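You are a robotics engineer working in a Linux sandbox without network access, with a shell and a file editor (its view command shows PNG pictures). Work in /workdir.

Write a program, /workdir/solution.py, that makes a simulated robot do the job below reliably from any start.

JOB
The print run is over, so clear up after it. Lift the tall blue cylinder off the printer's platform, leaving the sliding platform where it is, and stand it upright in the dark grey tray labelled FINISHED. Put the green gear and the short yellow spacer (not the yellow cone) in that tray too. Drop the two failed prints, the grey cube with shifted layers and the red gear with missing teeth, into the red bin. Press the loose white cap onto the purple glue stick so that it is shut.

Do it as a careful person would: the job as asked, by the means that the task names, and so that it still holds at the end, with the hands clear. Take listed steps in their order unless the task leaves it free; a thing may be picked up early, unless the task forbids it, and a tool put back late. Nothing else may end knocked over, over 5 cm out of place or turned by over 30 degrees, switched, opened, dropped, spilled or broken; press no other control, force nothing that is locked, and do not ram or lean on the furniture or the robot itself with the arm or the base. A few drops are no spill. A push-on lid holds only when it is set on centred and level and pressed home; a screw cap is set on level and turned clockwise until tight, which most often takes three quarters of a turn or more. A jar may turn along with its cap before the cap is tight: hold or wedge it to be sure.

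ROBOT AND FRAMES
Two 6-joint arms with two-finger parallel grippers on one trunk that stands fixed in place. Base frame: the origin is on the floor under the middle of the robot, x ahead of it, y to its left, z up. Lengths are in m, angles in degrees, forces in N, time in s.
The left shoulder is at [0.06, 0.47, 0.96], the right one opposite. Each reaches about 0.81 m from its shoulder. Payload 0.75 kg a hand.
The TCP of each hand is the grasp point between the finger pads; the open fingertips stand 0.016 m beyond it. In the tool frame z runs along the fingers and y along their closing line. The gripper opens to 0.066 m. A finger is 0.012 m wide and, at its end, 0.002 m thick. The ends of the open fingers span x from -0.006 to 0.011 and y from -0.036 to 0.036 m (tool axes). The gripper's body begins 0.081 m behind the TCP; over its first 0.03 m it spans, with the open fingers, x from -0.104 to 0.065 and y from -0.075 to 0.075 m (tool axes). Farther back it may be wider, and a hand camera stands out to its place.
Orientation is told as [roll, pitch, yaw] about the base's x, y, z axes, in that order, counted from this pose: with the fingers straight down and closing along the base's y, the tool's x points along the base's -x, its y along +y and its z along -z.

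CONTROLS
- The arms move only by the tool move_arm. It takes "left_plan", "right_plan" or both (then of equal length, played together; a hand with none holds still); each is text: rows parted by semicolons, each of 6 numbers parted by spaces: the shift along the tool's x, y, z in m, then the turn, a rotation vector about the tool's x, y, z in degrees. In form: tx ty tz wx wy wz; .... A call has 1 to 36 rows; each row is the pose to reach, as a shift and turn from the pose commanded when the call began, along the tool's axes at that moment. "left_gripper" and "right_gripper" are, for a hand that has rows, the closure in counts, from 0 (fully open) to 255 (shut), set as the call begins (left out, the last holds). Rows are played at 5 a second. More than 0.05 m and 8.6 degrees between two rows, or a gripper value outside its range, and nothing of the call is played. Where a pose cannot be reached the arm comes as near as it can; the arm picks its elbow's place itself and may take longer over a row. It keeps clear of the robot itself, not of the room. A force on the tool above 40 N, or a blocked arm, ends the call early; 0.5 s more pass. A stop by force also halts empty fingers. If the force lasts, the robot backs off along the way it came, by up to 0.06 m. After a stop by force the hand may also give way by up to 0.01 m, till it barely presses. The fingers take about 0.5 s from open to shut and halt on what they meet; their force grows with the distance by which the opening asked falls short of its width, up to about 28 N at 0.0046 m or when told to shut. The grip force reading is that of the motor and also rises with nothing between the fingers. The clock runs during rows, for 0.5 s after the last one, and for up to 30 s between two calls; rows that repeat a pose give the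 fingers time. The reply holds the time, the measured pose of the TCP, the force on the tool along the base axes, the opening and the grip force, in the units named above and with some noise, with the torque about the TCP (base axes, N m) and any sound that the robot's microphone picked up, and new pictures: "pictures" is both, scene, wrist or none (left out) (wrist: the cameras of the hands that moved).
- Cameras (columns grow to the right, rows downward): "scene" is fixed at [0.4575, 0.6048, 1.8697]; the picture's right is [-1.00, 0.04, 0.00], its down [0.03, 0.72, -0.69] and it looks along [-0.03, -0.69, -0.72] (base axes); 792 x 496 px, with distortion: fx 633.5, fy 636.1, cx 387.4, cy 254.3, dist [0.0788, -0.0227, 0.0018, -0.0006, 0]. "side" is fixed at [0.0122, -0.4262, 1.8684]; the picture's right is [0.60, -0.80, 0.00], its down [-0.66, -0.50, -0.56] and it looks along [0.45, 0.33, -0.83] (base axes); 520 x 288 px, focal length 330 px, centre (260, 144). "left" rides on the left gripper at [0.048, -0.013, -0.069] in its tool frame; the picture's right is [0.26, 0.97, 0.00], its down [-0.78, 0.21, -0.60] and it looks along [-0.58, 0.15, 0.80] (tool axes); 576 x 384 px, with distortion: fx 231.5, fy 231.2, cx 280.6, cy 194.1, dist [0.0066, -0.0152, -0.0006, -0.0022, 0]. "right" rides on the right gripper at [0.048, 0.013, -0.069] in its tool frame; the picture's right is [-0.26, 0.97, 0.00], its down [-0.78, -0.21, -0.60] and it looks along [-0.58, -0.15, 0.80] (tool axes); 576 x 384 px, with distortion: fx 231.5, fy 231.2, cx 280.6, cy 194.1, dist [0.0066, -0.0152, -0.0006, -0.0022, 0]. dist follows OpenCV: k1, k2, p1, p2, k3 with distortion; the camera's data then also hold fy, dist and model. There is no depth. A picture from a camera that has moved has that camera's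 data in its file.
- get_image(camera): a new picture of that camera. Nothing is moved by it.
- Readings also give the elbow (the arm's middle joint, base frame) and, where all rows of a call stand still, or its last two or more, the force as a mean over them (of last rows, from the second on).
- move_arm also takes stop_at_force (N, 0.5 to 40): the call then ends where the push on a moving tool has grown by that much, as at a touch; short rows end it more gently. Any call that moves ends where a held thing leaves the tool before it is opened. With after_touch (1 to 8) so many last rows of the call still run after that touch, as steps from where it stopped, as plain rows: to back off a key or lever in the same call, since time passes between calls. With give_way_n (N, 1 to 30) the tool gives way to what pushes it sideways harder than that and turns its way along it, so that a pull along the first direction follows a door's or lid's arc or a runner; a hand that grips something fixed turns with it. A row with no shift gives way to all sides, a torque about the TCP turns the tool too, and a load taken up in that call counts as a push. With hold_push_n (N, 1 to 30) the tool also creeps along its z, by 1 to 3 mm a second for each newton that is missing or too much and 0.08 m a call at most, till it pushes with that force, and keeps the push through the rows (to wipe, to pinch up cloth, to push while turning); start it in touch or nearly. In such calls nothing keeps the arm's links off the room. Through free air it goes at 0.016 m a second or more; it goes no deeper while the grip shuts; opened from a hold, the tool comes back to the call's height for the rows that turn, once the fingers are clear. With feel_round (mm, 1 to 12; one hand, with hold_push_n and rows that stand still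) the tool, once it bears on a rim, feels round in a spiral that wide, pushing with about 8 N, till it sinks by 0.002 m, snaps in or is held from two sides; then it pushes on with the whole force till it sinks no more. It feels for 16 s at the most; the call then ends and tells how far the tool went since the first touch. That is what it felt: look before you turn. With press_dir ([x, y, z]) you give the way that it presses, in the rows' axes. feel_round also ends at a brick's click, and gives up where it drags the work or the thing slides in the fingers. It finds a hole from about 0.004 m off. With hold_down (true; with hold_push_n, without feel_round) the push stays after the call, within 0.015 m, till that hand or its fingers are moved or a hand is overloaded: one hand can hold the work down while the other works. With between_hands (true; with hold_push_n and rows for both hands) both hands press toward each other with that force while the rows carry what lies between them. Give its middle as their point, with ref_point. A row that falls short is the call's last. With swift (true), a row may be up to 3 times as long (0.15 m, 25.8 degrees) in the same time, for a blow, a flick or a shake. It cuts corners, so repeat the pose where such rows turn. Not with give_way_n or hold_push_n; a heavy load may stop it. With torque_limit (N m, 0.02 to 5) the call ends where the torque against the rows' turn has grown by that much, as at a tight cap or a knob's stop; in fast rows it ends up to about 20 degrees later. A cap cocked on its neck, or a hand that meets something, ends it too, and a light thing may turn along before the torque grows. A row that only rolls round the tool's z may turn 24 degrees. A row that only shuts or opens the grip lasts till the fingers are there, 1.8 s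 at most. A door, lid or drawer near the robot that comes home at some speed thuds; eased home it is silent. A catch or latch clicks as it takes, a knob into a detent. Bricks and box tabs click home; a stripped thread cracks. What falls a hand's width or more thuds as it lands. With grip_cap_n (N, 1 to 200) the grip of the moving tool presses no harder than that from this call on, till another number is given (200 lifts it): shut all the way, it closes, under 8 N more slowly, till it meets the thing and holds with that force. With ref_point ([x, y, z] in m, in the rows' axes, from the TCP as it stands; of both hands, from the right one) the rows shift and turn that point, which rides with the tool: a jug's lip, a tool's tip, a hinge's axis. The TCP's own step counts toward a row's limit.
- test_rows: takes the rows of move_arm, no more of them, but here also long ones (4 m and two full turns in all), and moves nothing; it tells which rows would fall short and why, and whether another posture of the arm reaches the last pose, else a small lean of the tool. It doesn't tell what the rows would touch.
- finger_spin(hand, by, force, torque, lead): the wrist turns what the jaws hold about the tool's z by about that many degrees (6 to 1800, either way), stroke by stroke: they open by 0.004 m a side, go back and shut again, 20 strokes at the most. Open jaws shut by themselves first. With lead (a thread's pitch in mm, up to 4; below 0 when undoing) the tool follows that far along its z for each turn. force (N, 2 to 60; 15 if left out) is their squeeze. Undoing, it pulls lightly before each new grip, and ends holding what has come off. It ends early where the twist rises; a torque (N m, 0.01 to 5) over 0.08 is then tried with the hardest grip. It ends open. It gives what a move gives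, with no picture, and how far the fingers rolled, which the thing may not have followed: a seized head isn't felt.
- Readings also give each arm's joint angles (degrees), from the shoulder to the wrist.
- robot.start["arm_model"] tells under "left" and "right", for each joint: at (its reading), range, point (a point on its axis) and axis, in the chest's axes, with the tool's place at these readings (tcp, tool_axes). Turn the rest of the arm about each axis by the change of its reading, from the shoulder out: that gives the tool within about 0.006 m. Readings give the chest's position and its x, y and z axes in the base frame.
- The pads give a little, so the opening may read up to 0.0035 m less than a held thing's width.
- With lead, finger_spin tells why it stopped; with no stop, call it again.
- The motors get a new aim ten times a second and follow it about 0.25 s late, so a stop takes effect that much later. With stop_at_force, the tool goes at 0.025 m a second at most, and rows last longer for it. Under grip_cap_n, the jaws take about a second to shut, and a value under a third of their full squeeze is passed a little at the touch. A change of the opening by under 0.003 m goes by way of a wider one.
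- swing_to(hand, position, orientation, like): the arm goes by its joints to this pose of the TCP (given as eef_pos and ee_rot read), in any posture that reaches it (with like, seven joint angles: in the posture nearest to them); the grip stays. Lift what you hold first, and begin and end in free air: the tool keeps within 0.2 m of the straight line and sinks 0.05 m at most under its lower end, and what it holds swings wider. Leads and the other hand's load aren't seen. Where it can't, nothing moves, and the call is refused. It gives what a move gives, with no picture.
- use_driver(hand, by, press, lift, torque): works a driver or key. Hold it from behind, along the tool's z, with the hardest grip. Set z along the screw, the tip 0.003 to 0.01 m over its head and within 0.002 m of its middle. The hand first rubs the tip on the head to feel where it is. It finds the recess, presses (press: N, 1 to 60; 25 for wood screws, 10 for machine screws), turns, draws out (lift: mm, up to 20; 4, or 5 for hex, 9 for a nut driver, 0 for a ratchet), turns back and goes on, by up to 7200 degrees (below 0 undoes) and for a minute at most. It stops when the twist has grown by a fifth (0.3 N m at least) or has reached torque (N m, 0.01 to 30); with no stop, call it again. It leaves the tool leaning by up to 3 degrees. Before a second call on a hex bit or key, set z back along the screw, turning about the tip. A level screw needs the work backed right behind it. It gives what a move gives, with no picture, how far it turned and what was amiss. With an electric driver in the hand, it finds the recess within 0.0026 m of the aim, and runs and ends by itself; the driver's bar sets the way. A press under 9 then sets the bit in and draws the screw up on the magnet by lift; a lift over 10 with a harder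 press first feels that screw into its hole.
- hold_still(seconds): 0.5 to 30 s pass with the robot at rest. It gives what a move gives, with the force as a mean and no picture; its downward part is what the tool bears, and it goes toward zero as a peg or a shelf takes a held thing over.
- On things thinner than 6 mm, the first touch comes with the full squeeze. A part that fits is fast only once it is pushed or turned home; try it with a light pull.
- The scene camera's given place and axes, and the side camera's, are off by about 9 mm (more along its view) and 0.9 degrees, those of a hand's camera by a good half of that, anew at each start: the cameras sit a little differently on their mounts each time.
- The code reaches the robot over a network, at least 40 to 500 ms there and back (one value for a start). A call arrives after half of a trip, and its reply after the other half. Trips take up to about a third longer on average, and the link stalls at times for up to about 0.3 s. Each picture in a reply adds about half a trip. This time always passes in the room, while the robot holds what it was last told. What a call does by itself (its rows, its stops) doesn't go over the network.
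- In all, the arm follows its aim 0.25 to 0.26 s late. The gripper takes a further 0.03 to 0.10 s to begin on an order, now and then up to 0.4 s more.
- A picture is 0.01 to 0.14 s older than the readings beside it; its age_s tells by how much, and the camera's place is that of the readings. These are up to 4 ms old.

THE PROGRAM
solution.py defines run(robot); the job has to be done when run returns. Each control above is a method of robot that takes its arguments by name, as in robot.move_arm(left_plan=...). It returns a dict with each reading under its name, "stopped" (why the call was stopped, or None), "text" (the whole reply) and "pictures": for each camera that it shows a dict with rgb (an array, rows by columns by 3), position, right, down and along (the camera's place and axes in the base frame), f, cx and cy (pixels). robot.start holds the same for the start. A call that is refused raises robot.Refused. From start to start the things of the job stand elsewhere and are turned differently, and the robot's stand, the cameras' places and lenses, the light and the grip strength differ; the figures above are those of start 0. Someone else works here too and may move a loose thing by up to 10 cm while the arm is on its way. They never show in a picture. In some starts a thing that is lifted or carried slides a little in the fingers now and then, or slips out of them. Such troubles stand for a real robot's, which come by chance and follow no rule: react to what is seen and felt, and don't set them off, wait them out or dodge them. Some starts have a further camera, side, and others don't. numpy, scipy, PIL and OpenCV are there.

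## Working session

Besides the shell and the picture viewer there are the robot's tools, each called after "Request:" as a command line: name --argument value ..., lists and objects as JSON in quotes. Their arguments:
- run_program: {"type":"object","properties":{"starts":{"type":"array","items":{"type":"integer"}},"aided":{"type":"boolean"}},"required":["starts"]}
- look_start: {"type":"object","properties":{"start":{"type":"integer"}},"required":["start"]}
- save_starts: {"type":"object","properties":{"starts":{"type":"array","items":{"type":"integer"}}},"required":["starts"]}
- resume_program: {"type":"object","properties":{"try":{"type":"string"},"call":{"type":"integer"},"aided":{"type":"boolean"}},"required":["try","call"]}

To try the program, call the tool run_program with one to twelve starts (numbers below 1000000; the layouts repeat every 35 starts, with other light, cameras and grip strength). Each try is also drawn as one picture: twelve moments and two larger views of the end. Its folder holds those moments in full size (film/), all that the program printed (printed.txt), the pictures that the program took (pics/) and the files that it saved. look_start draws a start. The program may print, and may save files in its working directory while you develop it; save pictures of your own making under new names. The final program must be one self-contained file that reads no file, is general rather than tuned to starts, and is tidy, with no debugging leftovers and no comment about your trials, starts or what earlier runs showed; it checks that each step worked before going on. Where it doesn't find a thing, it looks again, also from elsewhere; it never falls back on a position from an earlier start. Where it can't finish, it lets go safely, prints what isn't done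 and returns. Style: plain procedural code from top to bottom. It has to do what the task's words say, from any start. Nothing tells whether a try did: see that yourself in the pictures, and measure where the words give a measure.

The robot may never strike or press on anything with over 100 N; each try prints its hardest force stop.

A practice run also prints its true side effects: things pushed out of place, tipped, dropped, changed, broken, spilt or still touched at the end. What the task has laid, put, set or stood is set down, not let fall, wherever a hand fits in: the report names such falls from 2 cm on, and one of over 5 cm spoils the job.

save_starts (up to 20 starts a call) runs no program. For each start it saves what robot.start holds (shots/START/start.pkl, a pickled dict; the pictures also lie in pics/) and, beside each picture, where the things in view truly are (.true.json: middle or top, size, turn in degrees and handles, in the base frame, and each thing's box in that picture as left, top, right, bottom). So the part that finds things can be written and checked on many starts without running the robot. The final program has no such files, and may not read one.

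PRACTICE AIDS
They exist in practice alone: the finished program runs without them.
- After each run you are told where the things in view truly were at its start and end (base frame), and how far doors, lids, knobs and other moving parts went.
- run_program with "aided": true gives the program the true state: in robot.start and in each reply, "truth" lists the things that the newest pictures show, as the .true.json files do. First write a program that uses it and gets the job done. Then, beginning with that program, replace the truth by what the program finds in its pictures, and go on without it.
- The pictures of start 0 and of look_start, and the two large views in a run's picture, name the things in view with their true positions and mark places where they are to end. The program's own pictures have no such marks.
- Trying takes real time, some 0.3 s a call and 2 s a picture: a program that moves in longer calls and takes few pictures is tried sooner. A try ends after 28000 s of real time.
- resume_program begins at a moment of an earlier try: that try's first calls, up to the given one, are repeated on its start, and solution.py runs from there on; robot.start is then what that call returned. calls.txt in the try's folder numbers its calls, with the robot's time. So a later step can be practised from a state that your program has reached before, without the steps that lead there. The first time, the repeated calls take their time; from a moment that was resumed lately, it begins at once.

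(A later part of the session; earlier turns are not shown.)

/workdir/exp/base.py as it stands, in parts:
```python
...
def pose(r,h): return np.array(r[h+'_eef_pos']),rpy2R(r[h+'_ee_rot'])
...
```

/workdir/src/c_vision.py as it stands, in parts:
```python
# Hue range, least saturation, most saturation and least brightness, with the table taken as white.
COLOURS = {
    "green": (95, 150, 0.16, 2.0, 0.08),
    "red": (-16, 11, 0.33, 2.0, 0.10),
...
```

```bash
cd /workdir; mkdir -p old; cp src/b_shapes.py old/b_shapes_fit.py; cp src/c_vision.py old/c_vision_v1.py
cat > src/a_head.py <<'E'
"""Clears up after a print run: sorts the prints into tray and bin, then shuts the glue stick.

Things are found by fitting their outlines to the pictures. One Kalman filter holds the poses of
the things together with the errors of the joint readings and of the fixed cameras. Lengths are in
metres and angles in degrees. A thing is a dict: its name, the middle of its foot (at) and its axes (turn).
"""

import cv2
import numpy as np
from scipy.ndimage import maximum_filter, maximum_filter1d
from scipy.spatial.transform import Rotation

TABLE = 0.94
PLATFORM = 1.044
UP = np.array([0.0, 0.0, 1.0])
SIDE = {"left": 1, "right": -1}


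# ---------------------------------------------------------------- geometry

def turn(vector):
    """Rotation matrix of a rotation vector."""
    return cv2.Rodrigues(np.radians(np.asarray(vector, float)))[0]


def turn_vector(matrix):
    return Rotation.from_matrix(matrix).as_rotvec(degrees=True)


def rz(angle):
    return turn([0, 0, angle])


def ry(angle):
    return turn([0, angle, 0])


def bearing(vector):
    return np.degrees(np.arctan2(vector[1], vector[0]))


def lean(thing):
    """How far a thing is from standing upright."""
    return np.degrees(np.arccos(np.clip(thing["turn"][2, 2], -1, 1)))


def placed(thing, points):
    """Points given in a thing's own axes, in the frame that the thing is given in."""
    return points @ thing["turn"].T + thing["at"]


def relative(frame, points):
    """The inverse of placed."""
    return (points - frame["at"]) @ frame["turn"]


def nudged(thing, change):
    return dict(thing, at=thing["at"] + change[:3], turn=turn(change[3:]) @ thing["turn"])


def ramp(value, middle, width):
    return np.clip(0.5 + (value - middle) / width, 0, 1)


def grid(*ranges):
    return np.stack(np.meshgrid(*ranges, indexing="ij"), -1).reshape(-1, len(ranges))
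E
cat > src/b_shapes.py <<'E'


# ---------------------------------------------------------------- the things

def lathe(*profile):
    """Corner points of a convex round body, given as (radius, height) pairs."""
    a = np.linspace(0, 2 * np.pi, 48, endpoint=False)
    return np.concatenate([np.c_[r * np.cos(a), r * np.sin(a), np.full(48, z)] for r, z in profile])


def slab(length, width, heights, corner=0.0, shift=(0.0, 0.0)):
    """Corner points of a rounded rectangle, at each of the heights."""
    a = np.radians(np.arange(0, 360, 15) + 7.5)
    x = np.sign(np.cos(a)) * (length / 2 - corner) + corner * np.cos(a) + shift[0]
    y = np.sign(np.sin(a)) * (width / 2 - corner) + corner * np.sin(a) + shift[1]
    return np.concatenate([np.c_[x, y, np.full(24, z)] for z in heights])


def gear(colour):
    return dict(parts=[(colour, lathe((0.0273, 0), (0.0273, 0.016)))], lines=[lathe((0.0041, 0.016))],
                radius=0.027, height=0.016, teeth=18, width=0.054, hold=0.008)


# Parts are convex and have one colour each; lines lie on the top face. The fingers take a thing at
# the height "hold", where it is "width" wide. "walls" is half the outer size and the wall's thickness.
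SHAPES = {
    "bin": dict(parts=[("red", np.r_[slab(0.228, 0.139, [0], 0.004), slab(0.233, 0.151, [0.124], 0.003)])],
                lines=[], radius=0.09, height=0.125, walls=(0.1175, 0.076, 0.008), yaws=(-15, 0, 15)),
    "tray": dict(parts=[("slate", np.r_[slab(0.131, 0.191, [0], 0.008), slab(0.142, 0.199, [0.033], 0.012)])],
                 lines=[], radius=0.075, height=0.035, walls=(0.07, 0.1, 0.008), yaws=range(-40, 41, 20)),
    "cylinder": dict(parts=[("blue", lathe((0.0308, 0), (0.0308, 0.01), (0.0155, 0.0485))),
                            ("blue", lathe((0.0155, 0.0485), (0.0153, 0.131), (0.0107, 0.138)))],
                     lines=[], radius=0.03, height=0.138, width=0.031, hold=0.1),
    "stick": dict(parts=[("purple", lathe((0.0128, 0.0095), (0.0128, 0.0668))),
                         ("purple", lathe((0.0107, 0.0668), (0.0107, 0.0745))),
                         ("black", lathe((0.0129, 0), (0.0129, 0.0095))),
                         ("white", lathe((0.0083, 0.0745), (0.0083, 0.085)))],
                  lines=[lathe((0.0083, 0.085))], radius=0.014, height=0.085, width=0.0256, hold=0.045),
    "green gear": gear("green"),
    "red gear": gear("red"),
    "spacer": dict(parts=[("yellow", lathe((0.0168, 0), (0.0168, 0.024)))], lines=[lathe((0.0063, 0.024))],
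                   radius=0.017, height=0.024, width=0.0336, hold=0.012),
    "cube": dict(parts=[("grey", slab(0.0246, 0.0246, [0, 0.0095], shift=(-0.0041, -0.0009))),
                        ("grey", slab(0.0246, 0.0246, [0.0095, 0.018], shift=(0.0005, -0.0009))),
                        ("grey", slab(0.0246, 0.0246, [0.018, 0.025], shift=(0.0041, 0.0013)))],
                 lines=[slab(0.0246, 0.0246, [0.025], shift=(0.0041, 0.0013))],
                 radius=0.015, height=0.025, yaws=range(0, 360, 20), width=0.027, hold=0.012),
    "cap": dict(parts=[("white", lathe((0.0138, 0), (0.0138, 0.0253), (0.0121, 0.028)))], lines=[],
                radius=0.014, height=0.028, width=0.0276, hold=0.015),
}


def middle(thing):
    return placed(thing, UP * SHAPES[thing["name"]]["height"] / 2)


def corners(thing):
    return placed(thing, np.concatenate([points for _, points in SHAPES[thing["name"]]["parts"]]))


def within(box, point, margin=0.0):
    """Whether a point lies over the inside of the tray or bin, at least a margin from its walls."""
    length, width, wall = SHAPES[box["name"]]["walls"]
    return bool((np.abs(relative(box, point)[..., :2]) < np.array([length, width]) - wall - margin).all())


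def prisms(thing):
    """A thing as upright prisms: rows of x, y, yaw, half length, half width, corner radius, bottom, top."""
    shape = SHAPES[thing["name"]]
    rows = []
    if "walls" in shape:
        length, width, wall = shape["walls"]
        for sign in (-1, 1):
            for x, y, *half in ((length - wall / 2, 0, wall / 2, width), (0, width - wall / 2, length, wall / 2)):
                at = placed(thing, sign * np.array([x, y, 0]))
                rows.append([*at[:2], bearing(thing["turn"][:, 0]), *half, 0, TABLE, TABLE + shape["height"]])
        return rows
    for _, points in shape["parts"]:
        points = placed(thing, points)
        centre, size, yaw = cv2.minAreaRect(np.float32(1000 * points[:, :2]))
        half = np.array(size) / 2000
        corner = half.min() if "yaws" not in shape and lean(thing) < 20 else 0
        rows.append([*np.array(centre) / 1000, yaw, *half, corner, points[:, 2].min(), points[:, 2].max()])
    return rows


def prism_distances(points, rows):
    """Signed distance from each point to each prism."""
    x, y, yaw, length, width, corner, low, high = np.float32(rows).T
    px, py, pz = np.moveaxis(np.float32(points), -1, 0)[..., None]
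    cos, sin = np.cos(np.radians(yaw)), np.sin(np.radians(yaw))
    a = np.abs((px - x) * cos + (py - y) * sin) - (length - corner)
    b = np.abs((py - y) * cos - (px - x) * sin) - (width - corner)
    a = np.sqrt(np.maximum(a, 0) ** 2 + np.maximum(b, 0) ** 2) + np.minimum(np.maximum(a, b), 0) - corner
    b = np.maximum(pz - high, low - pz)
    return np.sqrt(np.maximum(a, 0) ** 2 + np.maximum(b, 0) ** 2) + np.minimum(np.maximum(a, b), 0)
E
python3 - <<'E'
import re
s=open('/workdir/src/c_vision.py').read()
def drop(name):
    global s
    s=re.sub(r'def %s\(.*?\n\n\n'%name,'',s,count=1,flags=re.S)
for n in ('ramp','placed','nudged','middle'): drop(n)
s=s.replace('\n\n# Hue range','\n\n# ---------------------------------------------------------------- one picture\n\n# Hue range',1)
open('/workdir/src/c_vision.py','w').write(s)
E
cat > src/d_arm.py <<'E'


# ---------------------------------------------------------------- the arms

# For each joint: the step from the joint before it, and which of its own axes it turns about.
LINKS = [((0, 0, 0), 2), ((0, 0, 0), 1), ((0.0596, 0, 0.3), 1), ((0, 0, 0.3), 2), ((0, 0, 0), 1), ((0, 0, 0), 2)]
HAND_LENGTH = 0.1997
LOWEST = np.array([-150, -80, 22, -150, -90, -160])
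HIGHEST = np.array([150, 62, 160, 150, 117, 160])
FINGERS_DOWN = np.diag([-1.0, 1.0, -1.0])
FULL_GAP = 0.066
FLAT = 58


def shoulder(side):
    return np.array([0.06, 0.47 * SIDE[side], 0.96])


def hand_axes(yaw, tilt):
    """Tool axes with a level closing line; tilt swings the fingers from straight down toward the yaw."""
    return rz(yaw) @ ry(-tilt) @ FINGERS_DOWN


def tilt_of(tool):
    return 180 - lean(tool)


def chain(side, angles):
    """The tool's pose for these joint angles, with the joints' places and the tool's motion per degree."""
    at, axes, joints, lines = shoulder(side), np.eye(3), [], []
    for (step, axis), angle in zip(LINKS, angles):
        at = at + axes @ step
        axes = axes @ turn(angle * np.eye(3)[axis])
        joints.append(at)
        lines.append(axes[:, axis])
    joints, lines, at = np.array(joints), np.array(lines), at + HAND_LENGTH * axes[:, 2]
    return dict(at=at, turn=axes, joints=joints, slopes=np.r_[np.radians(np.cross(lines, at - joints)).T, lines.T])


def posture(side, tool):
    """Joint angles for a tool pose with the elbow up, or None where the arm does not reach it."""
    wrist = tool["at"] - HAND_LENGTH * tool["turn"][:, 2] - shoulder(side)
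    upper, fore, span = np.hypot(0.0596, 0.3), 0.3, np.linalg.norm(wrist)
    if not 0.1 < span < upper + fore:
        return None
    crook = np.arctan2(0.0596, 0.3)
    lift = np.arccos(wrist[2] / span) - np.arccos((upper ** 2 + span ** 2 - fore ** 2) / (2 * upper * span)) - crook
    bend = np.arccos((span ** 2 - upper ** 2 - fore ** 2) / (2 * upper * fore)) + crook
    rest = (rz(bearing(wrist)) @ ry(np.degrees(lift + bend))).T @ tool["turn"]
    sign = 1 if rest[0, 2] > 0 else -1
    angles = np.array([bearing(wrist), np.degrees(lift), np.degrees(bend), bearing(sign * rest[:, 2]),
                       sign * np.degrees(np.arccos(np.clip(rest[2, 2], -1, 1))), bearing(sign * rest[2] * [-1, 1, 0])])
    return angles if ((angles > LOWEST) & (angles < HIGHEST)).all() else None


def solve(side, tool, seed, offsets=0.0, straight=False):
    """Joint readings near the seed for a tool pose. Straight gives up the yaw to keep the forearm unrolled."""
    weights = np.diag([1000, 1000, 1000, 2, 2, 0 if straight else 2.0]) ** 2
    pull = np.diag([0, 0, 0, 100.0 * straight, 0, 0])
    angles = np.array(seed, float)
    for _ in range(12):
        now = chain(side, angles + offsets)
        miss = np.r_[tool["at"] - now["at"], turn_vector(tool["turn"] @ now["turn"].T)]
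        pushed = now["slopes"].T @ weights
        step = np.linalg.solve(pushed @ now["slopes"] + pull + 0.05 * np.eye(6), pushed @ miss - pull @ angles)
        angles = np.clip(angles + np.clip(step, -20, 20), LOWEST - 7, HIGHEST + 4)
        if np.abs(step).max() < 0.01:
            break
    return angles


def offsets(cell, side):
    """By how much the true joint angles are thought to differ from the readings."""
    return cell["errors"][SLOTS[side]].reshape(2, 6).sum(0)


def tool_pose(cell, side):
    return chain(side, cell[side]["angles"] + offsets(cell, side))


def angles_for(cell, side, tool, seed=None):
    """Joint readings that truly bring the tool to a pose, or None."""
    seed = posture(side, tool) if seed is None else seed
    if seed is None:
        return None
    if tilt_of(tool) > FLAT:
        seed = seed * [1, 1, 1, 0, 1, 0]
    return solve(side, tool, seed, offsets(cell, side), tilt_of(tool) > FLAT)


def read(cell, reply):
    """Takes both arms' readings from a reply."""
    for side, sign in SIDE.items():
        arm = cell[side]
        seed = np.array(reply[side + "_joint angles"])[[0, 1, 3, 4, 5, 6]] * [-sign, 1, 1, -sign, 1, -sign]
        axes = Rotation.from_euler("xyz", reply[side + "_ee_rot"], degrees=True).as_matrix() @ FINGERS_DOWN
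        angles = solve(side, dict(at=np.array(reply[side + "_eef_pos"]), turn=axes), seed)
        fade(cell, side, np.linalg.norm(angles - arm.get("angles", angles)))
        arm.update(angles=angles, gap=reply[side + "_finger_gap"], force=np.array(reply[side + "_wrist_force"]))


def expected_lag(cell, side, angles, ways):
    """Reading minus command at each joint, after it has turned the given way (0 up, 1 down)."""
    reach = np.linalg.norm((chain(side, angles)["at"] - shoulder(side))[:2])
    lags = np.array([[-0.1, 0.15, -0.05, -0.2, -0.2, -0.1], [0.1, 4.2 * reach, 0.65, 0.2, 0.55, 0.1]])
    return (lags + cell[side]["learnt"])[ways, range(6)]


def swing(cell, side, aim):
    """Sets the commanded pose outright, so that later rows count from a known pose."""
    tool = chain(side, aim)
    angles = Rotation.from_matrix(tool["turn"] @ FINGERS_DOWN).as_euler("xyz", degrees=True)
    read(cell, cell["robot"].swing_to(hand=side, position=tool["at"].tolist(), orientation=angles.tolist()))
    cell[side]["aim"] = aim


def play(cell, side, aims, **options):
    """Commands a list of joint angles as rows. Returns the last reply; its "stopped" tells of trouble."""
    arm = cell[side]
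    while aims:
        batch, aims = aims[:36], aims[36:]
        origin = chain(side, arm["aim"])
        rows = [np.r_[relative(origin, tool["at"]), turn_vector(origin["turn"].T @ tool["turn"])]
                for tool in (chain(side, aim) for aim in batch)]
        options[side + "_plan"] = "; ".join(" ".join(f"{value:.6f}" for value in row) for row in rows)
        reply = cell["robot"].move_arm(**options)
        read(cell, reply)
        arm["aim"] = batch[-1]
        if reply["stopped"] or "out of reach" in reply["text"]:
            arm["aim"] = arm["angles"]
            if "commanded pose is now the measured one" not in reply["text"]:
                swing(cell, side, arm["angles"] - expected_lag(cell, side, arm["angles"], arm["ways"]))
            return dict(reply, stopped=reply["stopped"] or "out of reach")
    return reply


def follow(cell, side, path, pace=0.035, learn=True, **options):
    """Moves through a list of joint readings, making up for the joints' lag. True if nothing stopped it."""
    arm = cell[side]
    aims, ways, last = [arm["aim"]], arm["ways"], arm["angles"]
    for angles in path:
        ways = np.where(np.abs(angles - last) > 0.08, (angles < last).astype(int), ways)
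        last = np.where(np.abs(angles - last) > 0.08, angles, last)
        start, aim = aims[-1], angles - expected_lag(cell, side, angles, ways)
        motion = np.abs(chain(side, (start + aim) / 2)["slopes"] @ (aim - start))
        count = max(np.linalg.norm(motion[:3]) / pace, np.linalg.norm(motion[3:]) / 6, np.abs(aim - start).max() / 7)
        aims += list(np.linspace(start, aim, int(count) + 2)[1:])
    reply = play(cell, side, aims[1:] + aims[-1:], **options)
    arm["ways"] = ways
    if learn and not reply["stopped"]:
        learnt = arm["learnt"][ways, range(6)] + 0.6 * (arm["angles"] - path[-1])
        arm["learnt"][ways, range(6)] = np.clip(learnt, -1.2, 1.2)
    return not reply["stopped"]


def line(cell, side, start, goal):
    """Joint readings along a straight line of the tool, from a posture to a pose."""
    begin = chain(side, start + offsets(cell, side))
    change = np.r_[goal["at"] - begin["at"], turn_vector(goal["turn"] @ begin["turn"].T)]
    path = [start]
    for share in np.linspace(0, 1, int(np.linalg.norm(change[:3]) / 0.015) + 2)[1:]:
        path.append(angles_for(cell, side, nudged(begin, share * change), path[-1]))
    return path[1:]


def slide(cell, side, goal, tolerance=None, **options):
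    """Moves the tool straight to a pose; with a tolerance it corrects until it is that near."""
    for _ in range(5):
        if not follow(cell, side, line(cell, side, cell[side]["angles"], goal), 0.02, **options):
            return False
        miss = np.linalg.norm(tool_pose(cell, side)["at"] - goal["at"])
        if tolerance is None or miss < tolerance:
            return True
    return miss < 2 * tolerance + 0.001


def set_gap(cell, side, gap):
    """Opens or shuts the fingers where they are."""
    counts = int(np.clip(round(255 * (1 - gap / FULL_GAP)), 0, 255))
    play(cell, side, [cell[side]["aim"]] * 3, **{side + "_gripper": counts})
E
sed -n 1,30p src/c_vision.py; grep -n "^def" src/c_vision.py
```

```text
# Hue range, least saturation, most saturation and least brightness, with the table taken as white.
COLOURS = {
    "green": (95, 150, 0.16, 2.0, 0.08),
    "red": (-16, 11, 0.33, 2.0, 0.10),
    "yellow": (38, 68, 0.28, 2.0, 0.20),
    "purple": (248, 300, 0.28, 2.0, 0.10),
    "blue": (192, 217, 0.42, 2.0, 0.12),
    "slate": (195, 228, 0.14, 0.56, 0.12),
}


def project(view, points):
    """Pixel places of points in the base frame."""
    q = (points - view["position"]) @ view["axes"].T
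    depth = np.maximum(q[..., 2], 0.002)
    x, y = np.clip(q[..., 0] / depth, -9, 9), np.clip(q[..., 1] / depth, -9, 9)
    k1, k2, p1, p2, k3 = view["dist"]
    rr = np.minimum(x * x + y * y, 2.6)
    gain = 1 + rr * (k1 + rr * (k2 + rr * k3))
    u = x * gain + 2 * p1 * x * y + p2 * (rr + 2 * x * x)
    v = y * gain + 2 * p2 * x * y + p1 * (rr + 2 * y * y)
    return np.stack([view["cx"] + view["f"] * u, view["cy"] + view["fy"] * v], -1)


def sample(image, uv):
    """Values of an image at pixel places; zero outside it."""
    grid = np.asarray(uv, np.float32).reshape(-1, uv.shape[-2], 2)
    return cv2.remap(image, grid, None, cv2.INTER_LINEAR).reshape(uv.shape[:-1] + image.shape[2:])


12:def project(view, points):
25:def sample(image, uv):
31:def make_view(picture, position, axes, white=None):
53:def colour_map(view, colour):
70:def inside(hull, uv, margin=0.0):
77:def outline(view, thing, most=70):
111:def edge_profiles(view, uv, normals, colours, reach):
129:def find_edges(view, thing, reach):
151:def edge_slopes(view, points, normals):
157:def pixel_radius(view, thing):
161:def vote(view, thing, slack):
185:def refine(view, thing, slack, expected=None):
209:def plain_contrast(view, thing):
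227:def likeness(view, thing):
241:def seeds(view, name, low, high, level):
263:def fit_from(view, start, slack, yaws):
274:def candidates(view, name, low, high, level, slack, most=5):
```

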